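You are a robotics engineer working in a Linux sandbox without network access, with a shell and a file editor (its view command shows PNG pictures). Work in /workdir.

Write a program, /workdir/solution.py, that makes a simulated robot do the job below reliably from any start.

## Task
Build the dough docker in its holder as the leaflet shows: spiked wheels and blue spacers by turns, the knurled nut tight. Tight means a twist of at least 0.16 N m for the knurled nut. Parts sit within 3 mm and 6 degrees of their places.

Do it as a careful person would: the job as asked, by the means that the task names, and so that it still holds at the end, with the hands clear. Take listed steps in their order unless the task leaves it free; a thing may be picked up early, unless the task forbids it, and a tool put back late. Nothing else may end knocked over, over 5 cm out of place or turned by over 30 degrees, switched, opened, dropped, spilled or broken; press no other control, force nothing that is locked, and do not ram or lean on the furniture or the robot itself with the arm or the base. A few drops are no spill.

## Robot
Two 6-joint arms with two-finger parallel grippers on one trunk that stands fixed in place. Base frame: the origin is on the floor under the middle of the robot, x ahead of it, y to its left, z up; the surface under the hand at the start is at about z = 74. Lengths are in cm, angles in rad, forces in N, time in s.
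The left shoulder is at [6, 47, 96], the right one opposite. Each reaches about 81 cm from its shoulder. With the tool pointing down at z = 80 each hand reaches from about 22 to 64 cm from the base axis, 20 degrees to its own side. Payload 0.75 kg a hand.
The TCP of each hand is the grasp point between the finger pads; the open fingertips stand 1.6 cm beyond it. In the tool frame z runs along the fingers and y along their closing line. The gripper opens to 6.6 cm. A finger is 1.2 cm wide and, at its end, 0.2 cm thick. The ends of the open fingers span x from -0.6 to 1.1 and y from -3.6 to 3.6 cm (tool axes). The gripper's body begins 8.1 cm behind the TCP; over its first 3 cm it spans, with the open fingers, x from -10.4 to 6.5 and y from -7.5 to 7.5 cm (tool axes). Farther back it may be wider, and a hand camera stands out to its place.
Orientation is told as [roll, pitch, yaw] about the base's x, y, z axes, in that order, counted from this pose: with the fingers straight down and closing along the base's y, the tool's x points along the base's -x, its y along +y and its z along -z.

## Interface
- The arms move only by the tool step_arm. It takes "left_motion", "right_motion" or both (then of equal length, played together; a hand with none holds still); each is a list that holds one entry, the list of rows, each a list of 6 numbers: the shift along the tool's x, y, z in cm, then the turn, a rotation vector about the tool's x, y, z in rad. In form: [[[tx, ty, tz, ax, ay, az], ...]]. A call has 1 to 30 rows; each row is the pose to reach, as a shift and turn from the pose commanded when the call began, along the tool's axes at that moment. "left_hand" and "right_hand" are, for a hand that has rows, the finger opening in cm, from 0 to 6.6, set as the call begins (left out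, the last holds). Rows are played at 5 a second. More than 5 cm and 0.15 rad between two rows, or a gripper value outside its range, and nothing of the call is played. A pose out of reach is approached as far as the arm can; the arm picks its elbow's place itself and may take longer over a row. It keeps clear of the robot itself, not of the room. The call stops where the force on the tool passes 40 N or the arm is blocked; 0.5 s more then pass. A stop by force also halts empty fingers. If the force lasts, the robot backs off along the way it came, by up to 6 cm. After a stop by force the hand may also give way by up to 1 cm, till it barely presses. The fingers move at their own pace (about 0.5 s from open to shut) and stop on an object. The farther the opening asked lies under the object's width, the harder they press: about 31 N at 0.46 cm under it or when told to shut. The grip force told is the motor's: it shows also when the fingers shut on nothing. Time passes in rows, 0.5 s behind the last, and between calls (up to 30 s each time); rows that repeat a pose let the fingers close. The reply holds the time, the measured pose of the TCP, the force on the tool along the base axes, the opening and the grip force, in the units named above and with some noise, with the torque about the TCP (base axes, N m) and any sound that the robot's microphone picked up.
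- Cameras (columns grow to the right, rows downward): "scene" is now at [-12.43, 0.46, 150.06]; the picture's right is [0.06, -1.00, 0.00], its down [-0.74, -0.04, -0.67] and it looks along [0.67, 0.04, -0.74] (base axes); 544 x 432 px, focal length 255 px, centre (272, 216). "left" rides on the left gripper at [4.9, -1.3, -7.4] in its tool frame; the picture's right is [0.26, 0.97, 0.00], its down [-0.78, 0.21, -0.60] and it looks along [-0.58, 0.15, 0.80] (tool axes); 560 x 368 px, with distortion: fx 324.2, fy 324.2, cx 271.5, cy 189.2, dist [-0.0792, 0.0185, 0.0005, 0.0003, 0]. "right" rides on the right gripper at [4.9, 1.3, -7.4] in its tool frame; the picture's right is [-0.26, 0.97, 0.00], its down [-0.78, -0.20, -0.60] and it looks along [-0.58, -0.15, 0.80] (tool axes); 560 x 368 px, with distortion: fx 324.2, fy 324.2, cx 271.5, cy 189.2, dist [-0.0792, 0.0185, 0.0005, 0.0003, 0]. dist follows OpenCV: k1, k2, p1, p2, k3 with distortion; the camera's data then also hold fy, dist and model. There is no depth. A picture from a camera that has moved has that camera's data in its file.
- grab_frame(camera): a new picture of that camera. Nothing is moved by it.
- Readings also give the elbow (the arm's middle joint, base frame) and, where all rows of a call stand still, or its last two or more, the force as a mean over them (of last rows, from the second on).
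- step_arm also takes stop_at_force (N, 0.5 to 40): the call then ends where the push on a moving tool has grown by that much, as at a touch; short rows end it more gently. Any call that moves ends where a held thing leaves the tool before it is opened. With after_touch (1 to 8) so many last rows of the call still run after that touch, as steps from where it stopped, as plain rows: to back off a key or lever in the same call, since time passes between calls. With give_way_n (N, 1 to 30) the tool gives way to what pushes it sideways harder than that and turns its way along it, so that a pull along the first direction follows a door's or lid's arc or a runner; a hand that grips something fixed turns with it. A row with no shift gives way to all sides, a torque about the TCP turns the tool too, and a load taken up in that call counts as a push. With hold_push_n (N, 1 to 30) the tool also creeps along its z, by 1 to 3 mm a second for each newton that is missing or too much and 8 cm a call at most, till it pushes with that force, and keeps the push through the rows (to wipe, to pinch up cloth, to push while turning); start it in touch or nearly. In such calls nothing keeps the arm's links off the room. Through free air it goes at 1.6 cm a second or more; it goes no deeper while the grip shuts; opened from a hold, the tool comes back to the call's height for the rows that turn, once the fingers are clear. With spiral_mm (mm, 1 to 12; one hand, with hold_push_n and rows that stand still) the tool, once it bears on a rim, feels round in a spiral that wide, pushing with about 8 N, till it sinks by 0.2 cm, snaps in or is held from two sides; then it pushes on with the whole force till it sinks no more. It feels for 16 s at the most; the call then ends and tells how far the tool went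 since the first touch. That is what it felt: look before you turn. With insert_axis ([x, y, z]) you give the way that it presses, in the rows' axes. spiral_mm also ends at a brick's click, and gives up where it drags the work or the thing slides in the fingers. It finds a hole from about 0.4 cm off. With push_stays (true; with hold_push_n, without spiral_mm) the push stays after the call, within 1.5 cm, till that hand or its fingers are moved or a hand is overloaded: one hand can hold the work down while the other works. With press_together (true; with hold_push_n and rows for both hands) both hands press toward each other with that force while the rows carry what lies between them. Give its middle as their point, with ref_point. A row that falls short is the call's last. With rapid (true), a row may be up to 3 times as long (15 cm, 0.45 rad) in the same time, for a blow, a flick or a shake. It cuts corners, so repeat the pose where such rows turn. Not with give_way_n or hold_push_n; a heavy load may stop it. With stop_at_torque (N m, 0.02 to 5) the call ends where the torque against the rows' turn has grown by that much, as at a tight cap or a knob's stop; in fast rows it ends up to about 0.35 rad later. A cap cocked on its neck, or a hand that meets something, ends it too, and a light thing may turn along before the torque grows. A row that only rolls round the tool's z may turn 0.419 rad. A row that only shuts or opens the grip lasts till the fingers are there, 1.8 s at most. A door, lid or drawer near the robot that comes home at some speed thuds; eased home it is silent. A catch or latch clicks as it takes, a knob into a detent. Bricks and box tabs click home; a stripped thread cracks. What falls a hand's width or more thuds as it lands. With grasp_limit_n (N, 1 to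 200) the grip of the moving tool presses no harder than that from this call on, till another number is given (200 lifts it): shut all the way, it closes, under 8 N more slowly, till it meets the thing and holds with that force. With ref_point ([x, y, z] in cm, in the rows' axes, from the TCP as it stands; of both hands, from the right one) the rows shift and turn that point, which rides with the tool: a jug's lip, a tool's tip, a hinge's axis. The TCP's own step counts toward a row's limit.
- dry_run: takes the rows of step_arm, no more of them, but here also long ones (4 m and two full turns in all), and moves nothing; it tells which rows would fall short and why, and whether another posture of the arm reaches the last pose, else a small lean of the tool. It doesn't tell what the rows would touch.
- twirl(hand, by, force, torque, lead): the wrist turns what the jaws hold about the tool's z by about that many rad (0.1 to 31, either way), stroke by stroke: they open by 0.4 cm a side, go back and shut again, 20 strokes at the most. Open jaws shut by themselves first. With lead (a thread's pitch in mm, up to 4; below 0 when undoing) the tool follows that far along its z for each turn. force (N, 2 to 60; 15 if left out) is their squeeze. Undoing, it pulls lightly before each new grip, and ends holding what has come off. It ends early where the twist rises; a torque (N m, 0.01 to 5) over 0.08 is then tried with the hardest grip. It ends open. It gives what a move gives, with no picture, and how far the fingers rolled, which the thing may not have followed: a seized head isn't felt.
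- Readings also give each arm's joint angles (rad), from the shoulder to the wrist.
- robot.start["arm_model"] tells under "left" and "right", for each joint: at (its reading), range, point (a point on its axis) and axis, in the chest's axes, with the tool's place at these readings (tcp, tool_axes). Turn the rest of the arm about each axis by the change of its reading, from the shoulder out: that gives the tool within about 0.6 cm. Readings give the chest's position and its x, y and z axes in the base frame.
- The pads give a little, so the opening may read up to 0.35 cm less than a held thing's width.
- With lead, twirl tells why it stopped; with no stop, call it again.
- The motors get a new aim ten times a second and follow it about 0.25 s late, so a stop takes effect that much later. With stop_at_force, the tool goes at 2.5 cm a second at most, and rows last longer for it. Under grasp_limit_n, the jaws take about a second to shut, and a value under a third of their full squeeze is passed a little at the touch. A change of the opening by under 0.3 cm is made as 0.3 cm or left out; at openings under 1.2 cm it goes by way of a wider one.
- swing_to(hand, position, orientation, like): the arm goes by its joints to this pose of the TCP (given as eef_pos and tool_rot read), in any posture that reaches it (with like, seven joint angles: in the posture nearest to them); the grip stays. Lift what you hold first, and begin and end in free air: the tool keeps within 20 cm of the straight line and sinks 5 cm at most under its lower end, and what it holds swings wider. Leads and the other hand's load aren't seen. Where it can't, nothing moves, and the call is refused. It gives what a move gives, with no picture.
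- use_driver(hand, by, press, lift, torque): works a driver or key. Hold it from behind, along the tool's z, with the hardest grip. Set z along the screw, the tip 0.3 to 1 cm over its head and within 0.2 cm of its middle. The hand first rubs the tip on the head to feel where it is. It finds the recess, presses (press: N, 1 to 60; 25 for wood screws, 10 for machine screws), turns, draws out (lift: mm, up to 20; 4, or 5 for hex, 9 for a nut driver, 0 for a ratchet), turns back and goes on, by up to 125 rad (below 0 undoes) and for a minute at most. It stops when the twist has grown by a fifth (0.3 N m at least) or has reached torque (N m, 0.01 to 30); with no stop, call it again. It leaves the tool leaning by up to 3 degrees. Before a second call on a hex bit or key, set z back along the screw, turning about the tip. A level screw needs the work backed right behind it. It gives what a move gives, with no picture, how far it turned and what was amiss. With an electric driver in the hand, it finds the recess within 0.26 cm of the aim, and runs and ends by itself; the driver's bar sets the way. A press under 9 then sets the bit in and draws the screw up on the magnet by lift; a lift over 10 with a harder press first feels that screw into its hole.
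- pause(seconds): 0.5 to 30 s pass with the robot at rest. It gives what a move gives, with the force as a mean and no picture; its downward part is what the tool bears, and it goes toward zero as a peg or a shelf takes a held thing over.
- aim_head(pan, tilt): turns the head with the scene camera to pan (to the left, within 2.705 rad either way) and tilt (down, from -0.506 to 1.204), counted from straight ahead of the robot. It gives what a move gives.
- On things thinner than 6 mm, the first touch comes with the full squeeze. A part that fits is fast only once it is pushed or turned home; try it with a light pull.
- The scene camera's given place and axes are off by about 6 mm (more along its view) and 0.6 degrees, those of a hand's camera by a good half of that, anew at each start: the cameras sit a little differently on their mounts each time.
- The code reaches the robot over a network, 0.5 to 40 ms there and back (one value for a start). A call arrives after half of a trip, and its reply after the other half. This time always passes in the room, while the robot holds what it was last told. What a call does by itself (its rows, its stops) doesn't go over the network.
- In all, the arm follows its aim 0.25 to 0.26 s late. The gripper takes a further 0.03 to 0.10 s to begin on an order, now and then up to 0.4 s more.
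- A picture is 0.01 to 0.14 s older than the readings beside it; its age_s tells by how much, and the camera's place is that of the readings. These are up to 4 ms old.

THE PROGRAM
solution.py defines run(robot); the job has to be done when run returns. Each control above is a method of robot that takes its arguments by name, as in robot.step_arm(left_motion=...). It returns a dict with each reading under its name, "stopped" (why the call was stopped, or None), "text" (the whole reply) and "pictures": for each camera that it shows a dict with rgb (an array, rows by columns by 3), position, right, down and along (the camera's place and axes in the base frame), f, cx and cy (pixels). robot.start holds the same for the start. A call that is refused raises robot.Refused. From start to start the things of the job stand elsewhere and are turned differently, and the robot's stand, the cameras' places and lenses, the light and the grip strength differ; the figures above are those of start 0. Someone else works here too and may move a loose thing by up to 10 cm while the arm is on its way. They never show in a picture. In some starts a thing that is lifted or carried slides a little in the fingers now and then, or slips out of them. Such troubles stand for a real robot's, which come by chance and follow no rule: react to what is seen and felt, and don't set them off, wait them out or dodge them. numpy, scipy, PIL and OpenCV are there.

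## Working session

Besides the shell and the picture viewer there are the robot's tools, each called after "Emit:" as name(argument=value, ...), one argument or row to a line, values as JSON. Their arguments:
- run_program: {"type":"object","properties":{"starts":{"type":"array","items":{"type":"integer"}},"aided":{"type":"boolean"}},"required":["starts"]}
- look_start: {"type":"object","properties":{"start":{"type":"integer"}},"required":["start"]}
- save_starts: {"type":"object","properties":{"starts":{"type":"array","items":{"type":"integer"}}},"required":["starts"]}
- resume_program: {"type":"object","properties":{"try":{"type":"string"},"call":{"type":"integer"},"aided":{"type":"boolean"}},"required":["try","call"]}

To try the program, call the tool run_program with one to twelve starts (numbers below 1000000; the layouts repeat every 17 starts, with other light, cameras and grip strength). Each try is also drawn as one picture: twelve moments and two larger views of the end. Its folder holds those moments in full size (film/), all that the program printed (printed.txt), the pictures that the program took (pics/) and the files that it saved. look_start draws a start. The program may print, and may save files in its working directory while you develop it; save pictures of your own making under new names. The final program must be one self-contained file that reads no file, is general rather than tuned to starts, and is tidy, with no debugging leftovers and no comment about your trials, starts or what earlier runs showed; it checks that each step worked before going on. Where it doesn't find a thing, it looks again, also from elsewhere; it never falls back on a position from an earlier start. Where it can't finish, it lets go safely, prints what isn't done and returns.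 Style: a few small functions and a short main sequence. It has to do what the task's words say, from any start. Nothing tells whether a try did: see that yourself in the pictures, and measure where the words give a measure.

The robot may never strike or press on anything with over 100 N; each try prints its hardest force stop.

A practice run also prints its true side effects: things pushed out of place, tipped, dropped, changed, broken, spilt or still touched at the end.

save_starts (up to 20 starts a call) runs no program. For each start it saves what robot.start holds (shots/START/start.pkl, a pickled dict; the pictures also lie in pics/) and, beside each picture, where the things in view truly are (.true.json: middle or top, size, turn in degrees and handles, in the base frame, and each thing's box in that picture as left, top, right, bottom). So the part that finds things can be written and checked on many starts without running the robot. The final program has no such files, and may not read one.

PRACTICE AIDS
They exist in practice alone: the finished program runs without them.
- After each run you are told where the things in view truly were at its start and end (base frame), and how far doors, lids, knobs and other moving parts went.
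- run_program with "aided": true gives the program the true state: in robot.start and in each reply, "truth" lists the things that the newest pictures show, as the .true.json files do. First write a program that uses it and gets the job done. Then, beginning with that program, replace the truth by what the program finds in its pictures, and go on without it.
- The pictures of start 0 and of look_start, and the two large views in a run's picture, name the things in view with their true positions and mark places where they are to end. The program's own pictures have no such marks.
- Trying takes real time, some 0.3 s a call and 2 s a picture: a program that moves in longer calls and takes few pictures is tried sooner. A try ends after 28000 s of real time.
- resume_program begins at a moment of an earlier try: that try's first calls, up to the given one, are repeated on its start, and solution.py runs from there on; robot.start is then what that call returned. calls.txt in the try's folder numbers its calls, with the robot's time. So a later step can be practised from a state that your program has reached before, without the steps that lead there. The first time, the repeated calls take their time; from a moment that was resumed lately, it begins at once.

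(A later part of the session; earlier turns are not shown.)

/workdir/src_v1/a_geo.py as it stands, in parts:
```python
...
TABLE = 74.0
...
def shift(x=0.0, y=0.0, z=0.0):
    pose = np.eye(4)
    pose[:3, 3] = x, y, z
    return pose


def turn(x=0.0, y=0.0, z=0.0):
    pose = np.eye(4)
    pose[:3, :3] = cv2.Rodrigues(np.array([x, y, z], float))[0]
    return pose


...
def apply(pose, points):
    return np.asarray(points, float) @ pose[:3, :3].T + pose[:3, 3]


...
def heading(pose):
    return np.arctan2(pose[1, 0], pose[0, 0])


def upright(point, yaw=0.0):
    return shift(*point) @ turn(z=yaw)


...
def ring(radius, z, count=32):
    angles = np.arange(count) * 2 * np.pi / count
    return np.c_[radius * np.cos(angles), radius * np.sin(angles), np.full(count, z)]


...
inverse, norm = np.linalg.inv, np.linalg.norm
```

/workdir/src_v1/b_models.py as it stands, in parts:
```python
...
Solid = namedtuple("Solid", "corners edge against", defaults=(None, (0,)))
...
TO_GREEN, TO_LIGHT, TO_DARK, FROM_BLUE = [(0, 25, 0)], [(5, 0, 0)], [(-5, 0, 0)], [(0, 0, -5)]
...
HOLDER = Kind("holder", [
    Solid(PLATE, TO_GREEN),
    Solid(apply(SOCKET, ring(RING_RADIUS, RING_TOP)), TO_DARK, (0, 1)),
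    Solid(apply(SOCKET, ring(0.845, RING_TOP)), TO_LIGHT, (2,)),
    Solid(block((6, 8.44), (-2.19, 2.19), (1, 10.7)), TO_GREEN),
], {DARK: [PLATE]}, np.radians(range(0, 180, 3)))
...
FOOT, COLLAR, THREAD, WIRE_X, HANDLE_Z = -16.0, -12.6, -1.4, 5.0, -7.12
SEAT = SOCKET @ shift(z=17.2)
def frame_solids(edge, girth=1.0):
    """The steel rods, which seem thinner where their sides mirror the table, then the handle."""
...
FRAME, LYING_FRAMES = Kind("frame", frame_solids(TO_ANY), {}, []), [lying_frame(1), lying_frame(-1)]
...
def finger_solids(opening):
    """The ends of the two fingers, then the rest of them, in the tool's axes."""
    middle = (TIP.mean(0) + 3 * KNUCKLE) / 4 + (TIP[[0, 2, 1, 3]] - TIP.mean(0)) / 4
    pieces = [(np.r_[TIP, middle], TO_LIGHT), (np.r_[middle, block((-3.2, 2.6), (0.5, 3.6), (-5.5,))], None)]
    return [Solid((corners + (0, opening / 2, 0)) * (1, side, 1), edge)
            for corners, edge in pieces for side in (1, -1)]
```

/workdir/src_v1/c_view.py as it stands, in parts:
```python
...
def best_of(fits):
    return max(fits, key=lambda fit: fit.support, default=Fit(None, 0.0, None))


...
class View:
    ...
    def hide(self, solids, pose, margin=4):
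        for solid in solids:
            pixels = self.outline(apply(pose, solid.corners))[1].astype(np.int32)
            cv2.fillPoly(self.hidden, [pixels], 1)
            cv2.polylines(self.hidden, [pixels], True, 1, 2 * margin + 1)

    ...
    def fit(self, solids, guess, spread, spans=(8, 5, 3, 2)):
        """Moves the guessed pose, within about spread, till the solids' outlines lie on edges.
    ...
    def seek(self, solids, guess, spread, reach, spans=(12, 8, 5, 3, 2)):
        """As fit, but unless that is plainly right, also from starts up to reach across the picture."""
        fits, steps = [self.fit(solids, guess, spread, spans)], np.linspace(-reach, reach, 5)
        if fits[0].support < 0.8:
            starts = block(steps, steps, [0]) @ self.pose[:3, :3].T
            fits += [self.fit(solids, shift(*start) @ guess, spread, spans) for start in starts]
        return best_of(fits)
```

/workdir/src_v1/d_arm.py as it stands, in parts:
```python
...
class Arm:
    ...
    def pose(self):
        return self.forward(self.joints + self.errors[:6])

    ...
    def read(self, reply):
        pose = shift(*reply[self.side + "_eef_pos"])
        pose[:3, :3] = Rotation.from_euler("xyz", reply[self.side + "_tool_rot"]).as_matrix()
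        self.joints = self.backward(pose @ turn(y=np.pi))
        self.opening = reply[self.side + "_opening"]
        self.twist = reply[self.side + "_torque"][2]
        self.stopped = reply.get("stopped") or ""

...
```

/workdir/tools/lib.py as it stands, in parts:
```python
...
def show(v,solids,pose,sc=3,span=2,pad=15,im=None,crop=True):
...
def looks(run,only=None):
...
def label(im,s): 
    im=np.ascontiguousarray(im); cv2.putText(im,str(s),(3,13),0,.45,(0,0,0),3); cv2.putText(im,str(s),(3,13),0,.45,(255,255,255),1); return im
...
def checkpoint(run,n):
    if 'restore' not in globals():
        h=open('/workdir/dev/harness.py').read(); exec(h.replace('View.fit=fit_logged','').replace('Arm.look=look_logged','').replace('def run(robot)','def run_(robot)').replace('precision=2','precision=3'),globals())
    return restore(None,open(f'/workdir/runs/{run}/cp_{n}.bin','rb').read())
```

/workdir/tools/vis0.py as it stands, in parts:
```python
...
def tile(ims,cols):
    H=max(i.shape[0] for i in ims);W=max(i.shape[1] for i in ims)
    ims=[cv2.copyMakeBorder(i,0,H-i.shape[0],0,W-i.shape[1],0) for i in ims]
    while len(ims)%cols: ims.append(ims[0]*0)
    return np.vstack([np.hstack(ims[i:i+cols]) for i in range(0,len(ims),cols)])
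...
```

View /workdir/v/a.png

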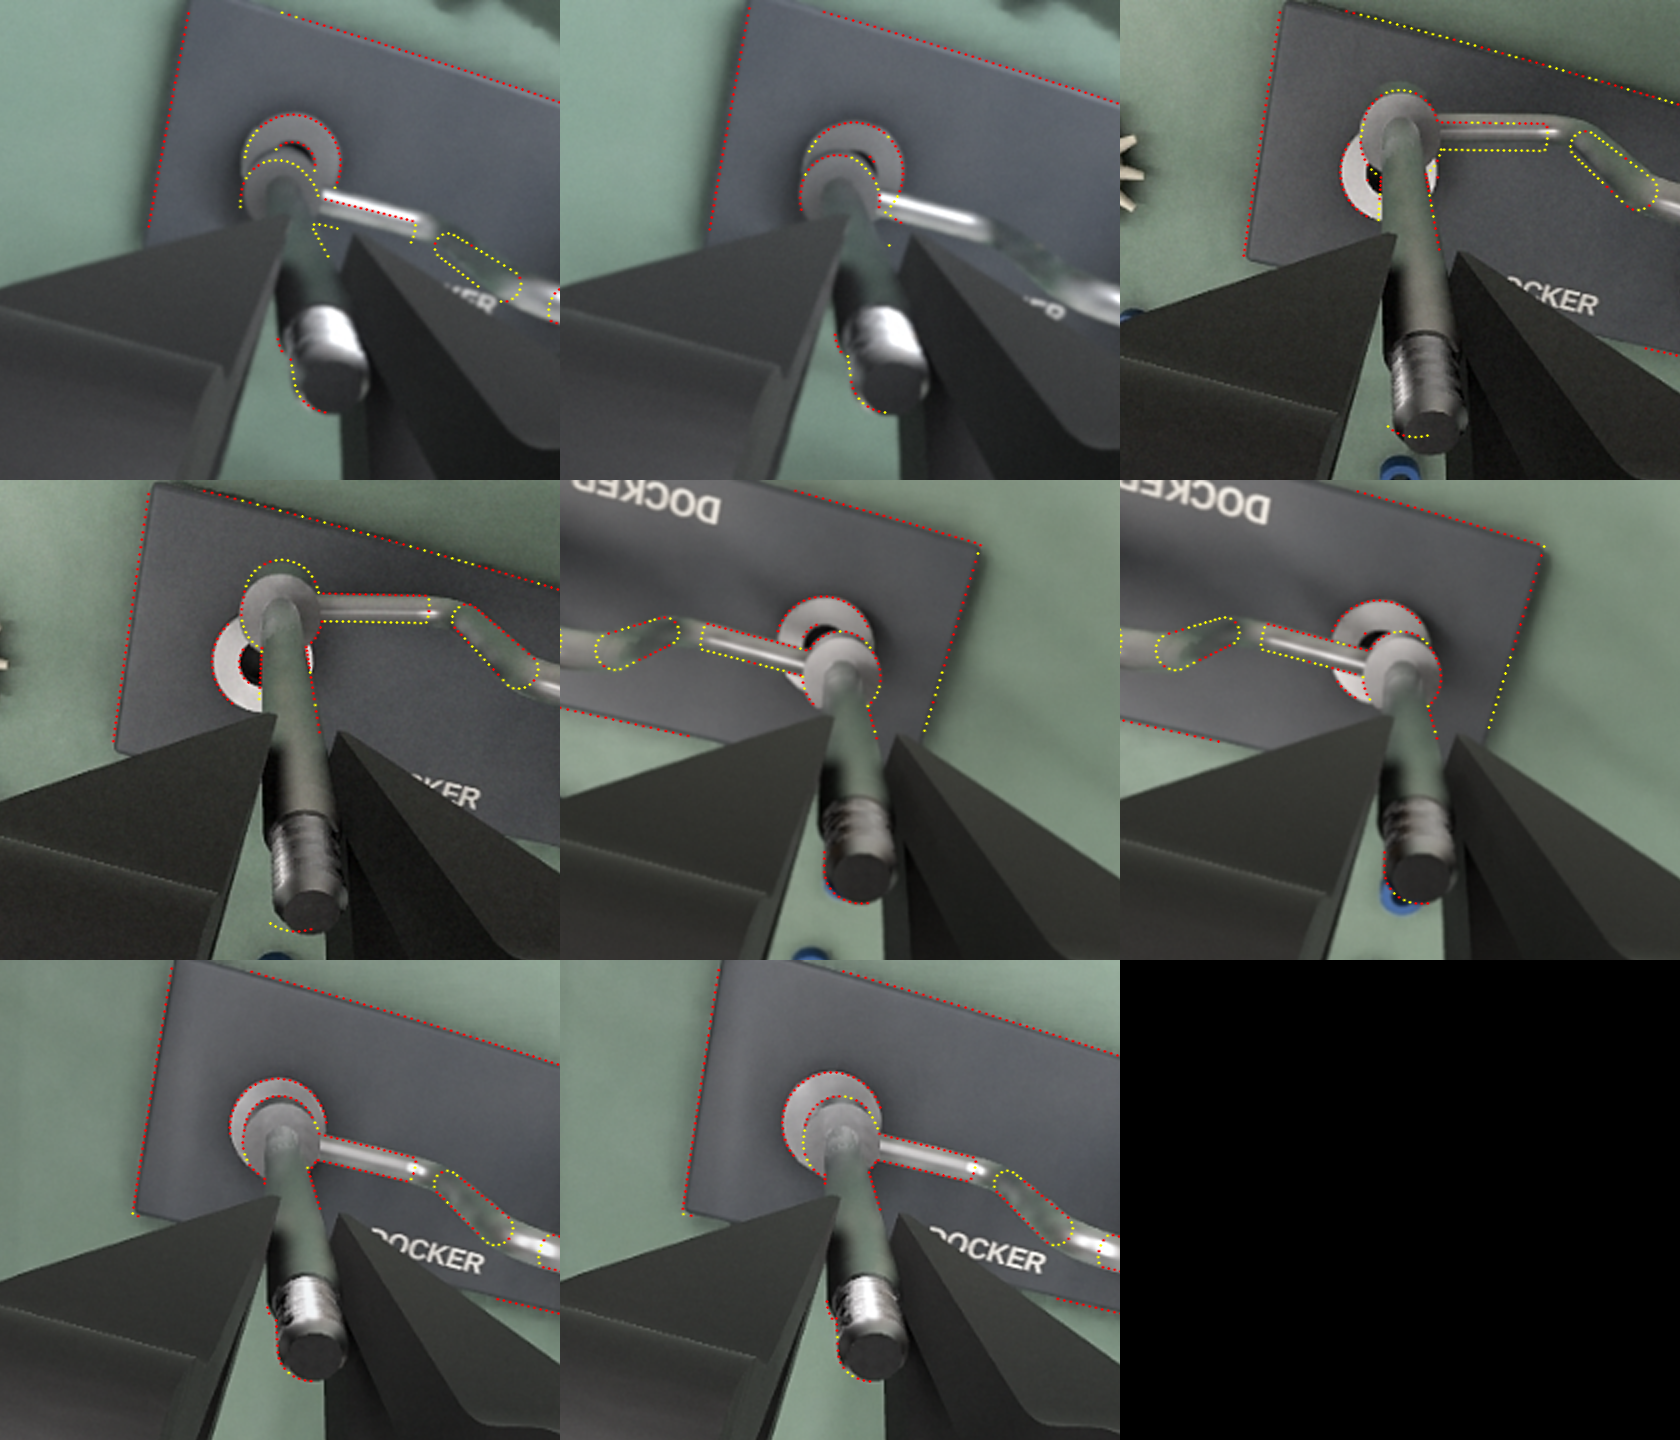

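```bash
cd /workdir && python3 - <<'E'
exec(open('/workdir/tools/lib.py').read())
ims=[]
for run,n,c in (('032_start1',96,(260,92)),('032_start2',55,(267,64)),('032_start11',114,(266,95)),('032_start10',125,(256,86))):
    V=looks(run,range(n,n+20))
    for k,v in list(V.items()):
        im=v.picture['rgb'][max(0,c[1]-42):c[1]+38,c[0]-40:c[0]+40,::-1].astype(np.float32); lo,hi=np.percentile(im,[1,97]); im=np.clip((im-lo)/(hi-lo)*255,0,255).astype(np.uint8)
        ims.append(label(cv2.resize(im,(320,320),interpolation=cv2.INTER_CUBIC),f'{run} {k}'))
cv2.imwrite('v/a.png',tile(ims,5))
E
```

```text
(no output)
```

View /workdir/v/a.png

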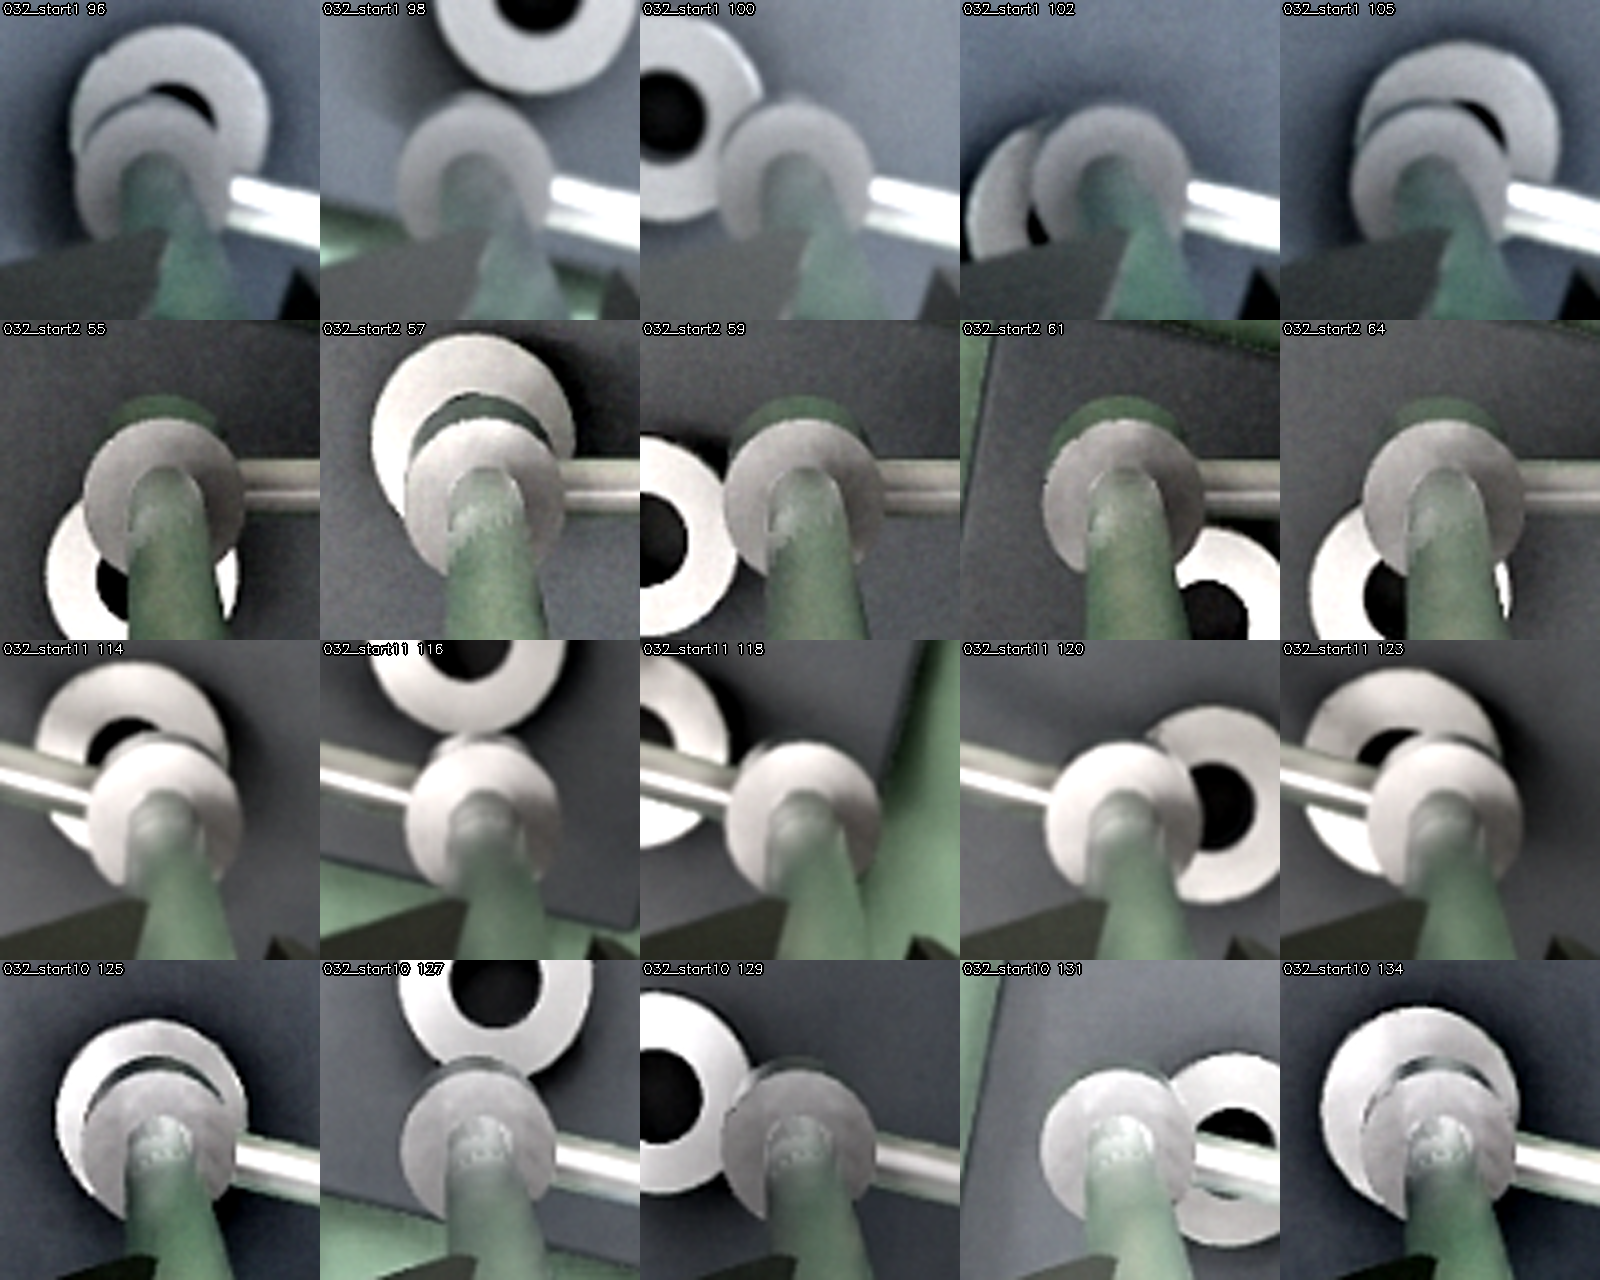

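```bash
cd /workdir && cat > tools/t7.py <<'E'
exec(open('/workdir/tools/lib.py').read())
np.set_printoptions(precision=2,suppress=True)
SETS=(('032_start1',96),('032_start2',55),('032_start11',114),('032_start10',125))
R=frame_solids(None)
HELD=[R[1],R[3],R[4],Solid(ring(1.1,COLLAR),TO_DARK+TO_GREEN),R[5],R[6]._replace(edge=None),Solid(ring(0.29,0),TO_LIGHT+TO_GREEN,(0,6)),R[7]]
def sight(b,v,tcp,guess):
    pivot=shift(z=-2.3); S=[Solid(apply(inverse(pivot),s.corners),s.edge,s.against) for s in HELD]
    fits=[v.fit(S,guess@pivot@turn(x=a)@turn(z=c),[0.1,0.2,0.4,0.05,0.02,0.1],(12,8,5,3,2)) for a in (0,-.16,-.08,.08,.16) for c in (-.24,0,.24)]
    f=best_of(fits); f=f._replace(pose=f.pose@inverse(pivot))
    print('    ',np.array(sorted([x.support for x in fits])[::-1]))
    hid=v.hidden.copy()
    v.hide(FRAME.solids,f.pose,2)
    h=v.seek(HOLDER.solids,b.holder.pose,[.5,.5,.5,.01,.01,.02],.8)
    return f,h,hid
if __name__=='__main__':
  ims=[]
  for run,n in SETS:
    b=checkpoint(run,n); V=looks(run,range(n,n+20))
    for i,(k,v) in enumerate(V.items()):
        v.hidden[3:-3,3:-3]=0; v.hide(finger_solids(v.opening)[:2],v.tcp); 
        body=np.zeros_like(v.hidden); h0=v.hidden.copy(); v.hide(finger_solids(v.opening),v.tcp)
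        f,h,hid=sight(b,v,v.tcp,v.tcp@b.left.held.pose)
        rel=inverse(h.pose@SEAT)@f.pose
        T={t['name'].split()[-1]:t for t in v.truth}; H=upright((*T['holder']['centre'][:2],TABLE),np.radians(T['holder']['yaw']))@SEAT
        print(run,k,f'{f.support:.2f} {h.support:.2f}','tip',apply(inverse(v.tcp)@f.pose,(0,0,0)),'foot',apply(inverse(v.tcp)@f.pose,(0,0,FOOT)),'mid',apply(rel,(9.6-.6,0,-8)),'true',apply(inverse(H),T['frame']['centre']),'yaw',round(np.degrees(heading(rel)),1),T['frame']['yaw']-T['holder']['yaw'])
        if i in (0,4):
            im=show(v,HOLDER.solids,h.pose,2,crop=False); v.hidden=hid; im=show(v,HELD,f.pose,2,im=im,crop=False); ims.append(im[:480,200:1120] if run[-2:]!='11' else im[:480,:920])
  cv2.imwrite('/workdir/v/a.png',tile(ims,2))
E
python3 tools/t7.py
```

```text
     [0.815 0.808 0.338 0.292 0.253 0.247 0.22  0.2   0.187 0.176 0.176 0.154 0.148 0.07  0.   ]
032_start1 96 0.82 0.87 tip [ 0.711  0.041 -2.066] foot [-2.917 -0.285 13.514] mid [ 8.683  0.199 -3.413] true [ 8.541  0.086 -3.8  ] yaw 0.7 0.0
     [0.833 0.827 0.664 0.375 0.307 0.275 0.275 0.202 0.195 0.189 0.119 0.117 0.101 0.101 0.078]
032_start1 98 0.83 0.82 tip [ 0.698  0.036 -2.048] foot [-2.855 -0.258 13.55 ] mid [ 8.592 -2.469 -3.415] true [ 8.412 -2.443 -3.7  ] yaw 0.2 0.0
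     [0.774 0.769 0.769 0.337 0.319 0.217 0.202 0.192 0.167 0.079 0.078 0.    0.    0.    0.   ]
032_start1 100 0.77 0.84 tip [ 0.703  0.028 -1.98 ] foot [-2.906 -0.243 13.605] mid [11.463  0.508 -3.967] true [11.271  0.425 -4.2  ] yaw -0.4 -1.0
     [0.767 0.76  0.752 0.576 0.385 0.333 0.233 0.231 0.13  0.129 0.097 0.092 0.073 0.    0.   ]
032_start1 102 0.77 0.87 tip [ 0.655  0.07  -1.997] foot [-2.919 -0.321 13.594] mid [ 8.39   1.169 -5.283] true [ 8.455  1.126 -5.5  ] yaw -0.2 -1.0
     [0.754 0.729 0.553 0.453 0.398 0.298 0.258 0.238 0.228 0.128 0.089 0.049 0.    0.    0.   ]
032_start1 105 0.75 0.89 tip [ 0.806  0.024 -2.132] foot [-2.981 -0.307 13.41 ] mid [ 8.563  0.28  -4.261] true [ 8.463  0.204 -4.7  ] yaw -0.1 0.0
     [0.919 0.69  0.675 0.25  0.248 0.2   0.189 0.169 0.154 0.129 0.124 0.12  0.108 0.1   0.084]
032_start2 55 0.92 0.74 tip [ 0.333  0.056 -1.961] foot [-0.503 -0.326 14.013] mid [ 8.593  3.29  -3.579] true [ 8.6  3.3 -3.4] yaw 13.1 13.0
     [0.859 0.837 0.683 0.288 0.255 0.217 0.152 0.118 0.116 0.113 0.108 0.097 0.079 0.065 0.053]
032_start2 57 0.86 0.89 tip [ 0.295 -0.098 -1.957] foot [-0.499 -0.292 14.022] mid [ 8.841  0.896 -3.716] true [ 8.9  0.9 -3.7] yaw 12.9 13.0
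     [0.886 0.675 0.646 0.275 0.271 0.16  0.156 0.141 0.132 0.123 0.115 0.097 0.076 0.076 0.066]
032_start2 59 0.89 0.80 tip [ 0.348  0.048 -1.979] foot [-0.504 -0.33  13.994] mid [11.152  3.15  -3.213] true [11.1  3.1 -3.1] yaw 12.9 13.0
     [0.919 0.858 0.694 0.392 0.338 0.234 0.129 0.129 0.105 0.086 0.082 0.067 0.059 0.    0.   ]
032_start2 61 0.92 0.76 tip [ 0.338  0.055 -1.961] foot [-0.523 -0.32  14.011] mid [ 6.493  3.567 -3.333] true [ 6.4  3.6 -3.1] yaw 12.7 13.0
     [0.934 0.866 0.688 0.36  0.315 0.297 0.171 0.154 0.147 0.122 0.112 0.107 0.091 0.091 0.   ]
032_start2 64 0.93 0.76 tip [ 0.345  0.051 -1.966] foot [-0.531 -0.321 14.006] mid [ 8.752  3.435 -4.736] true [ 8.7  3.5 -4.5] yaw 12.9 13.0
     [0.812 0.67  0.576 0.433 0.419 0.296 0.255 0.254 0.229 0.181 0.159 0.158 0.148 0.131 0.   ]
032_start11 114 0.81 0.93 tip [ 0.642 -0.114 -1.772] foot [-2.631  0.294 13.885] mid [ 8.797 -0.263 -3.729] true [ 8.759 -0.123 -3.8  ] yaw -1.1 0.0
     [0.802 0.667 0.633 0.453 0.333 0.27  0.236 0.222 0.214 0.194 0.188 0.168 0.129 0.128 0.   ]
032_start11 116 0.80 0.88 tip [ 0.653 -0.092 -1.786] foot [-2.624  0.287 13.871] mid [ 8.668  1.953 -3.291] true [ 8.476  2.193 -3.7  ] yaw -1.9 -1.0
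     [0.875 0.626 0.59  0.559 0.33  0.282 0.258 0.254 0.233 0.233 0.222 0.2   0.191 0.162 0.15 ]
032_start11 118 0.88 0.88 tip [ 0.646 -0.121 -1.771] foot [-2.625  0.301 13.885] mid [ 6.211 -0.614 -3.647] true [ 6.139 -0.598 -3.6  ] yaw -1.0 -1.0
     [0.887 0.875 0.578 0.493 0.486 0.382 0.3   0.247 0.236 0.194 0.189 0.17  0.122 0.    0.   ]
032_start11 120 0.89 0.89 tip [ 0.635 -0.102 -1.761] foot [-2.616  0.301 13.9  ] mid [11.095 -0.311 -3.965] true [11.094 -0.287 -4.   ] yaw -0.5 0.0
     [0.773 0.573 0.549 0.442 0.355 0.293 0.283 0.227 0.194 0.183 0.153 0.129 0.121 0.115 0.   ]
032_start11 123 0.77 0.90 tip [ 0.616 -0.15  -1.783] foot [-2.632  0.309 13.877] mid [ 8.607 -0.329 -5.042] true [ 8.546 -0.356 -5.1  ] yaw -1.0 -1.0
     [0.863 0.859 0.784 0.238 0.218 0.218 0.216 0.202 0.162 0.152 0.147 0.138 0.136 0.124 0.059]
032_start10 125 0.86 0.97 tip [ 0.701  0.034 -1.937] foot [-2.149 -0.24  13.805] mid [ 8.992  0.574 -3.967] true [ 9.061  0.61  -3.9  ] yaw 1.0 1.0
     [0.953 0.952 0.669 0.316 0.3   0.289 0.286 0.196 0.173 0.164 0.148 0.133 0.132 0.122 0.   ]
032_start10 127 0.95 0.91 tip [ 0.778 -0.073 -1.94 ] foot [-2.15  -0.253 13.789] mid [ 9.017 -1.833 -3.31 ] true [ 9.029 -1.798 -3.3  ] yaw 1.0 1.0
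     [0.884 0.871 0.871 0.438 0.264 0.259 0.237 0.236 0.227 0.225 0.219 0.164 0.128 0.    0.   ]
032_start10 129 0.88 0.97 tip [ 0.708  0.046 -1.943] foot [-2.143 -0.271 13.798] mid [11.613  0.704 -4.244] true [11.562  0.685 -4.2  ] yaw 1.1 1.0
     [0.932 0.9   0.882 0.29  0.248 0.244 0.234 0.188 0.157 0.146 0.137 0.135 0.132 0.107 0.   ]
032_start10 131 0.93 0.94 tip [ 0.739  0.034 -1.982] foot [-2.132 -0.283 13.755] mid [ 6.598  0.639 -3.751] true [ 6.546  0.735 -3.7  ] yaw 1.1 1.0
     [0.838 0.836 0.753 0.204 0.204 0.198 0.184 0.183 0.176 0.152 0.149 0.125 0.123 0.117 0.091]
032_start10 134 0.84 0.96 tip [ 0.775 -0.071 -1.928] foot [-2.182 -0.232 13.796] mid [ 9.132  0.479 -4.726] true [ 9.168  0.518 -4.7  ] yaw 0.9 1.0
```

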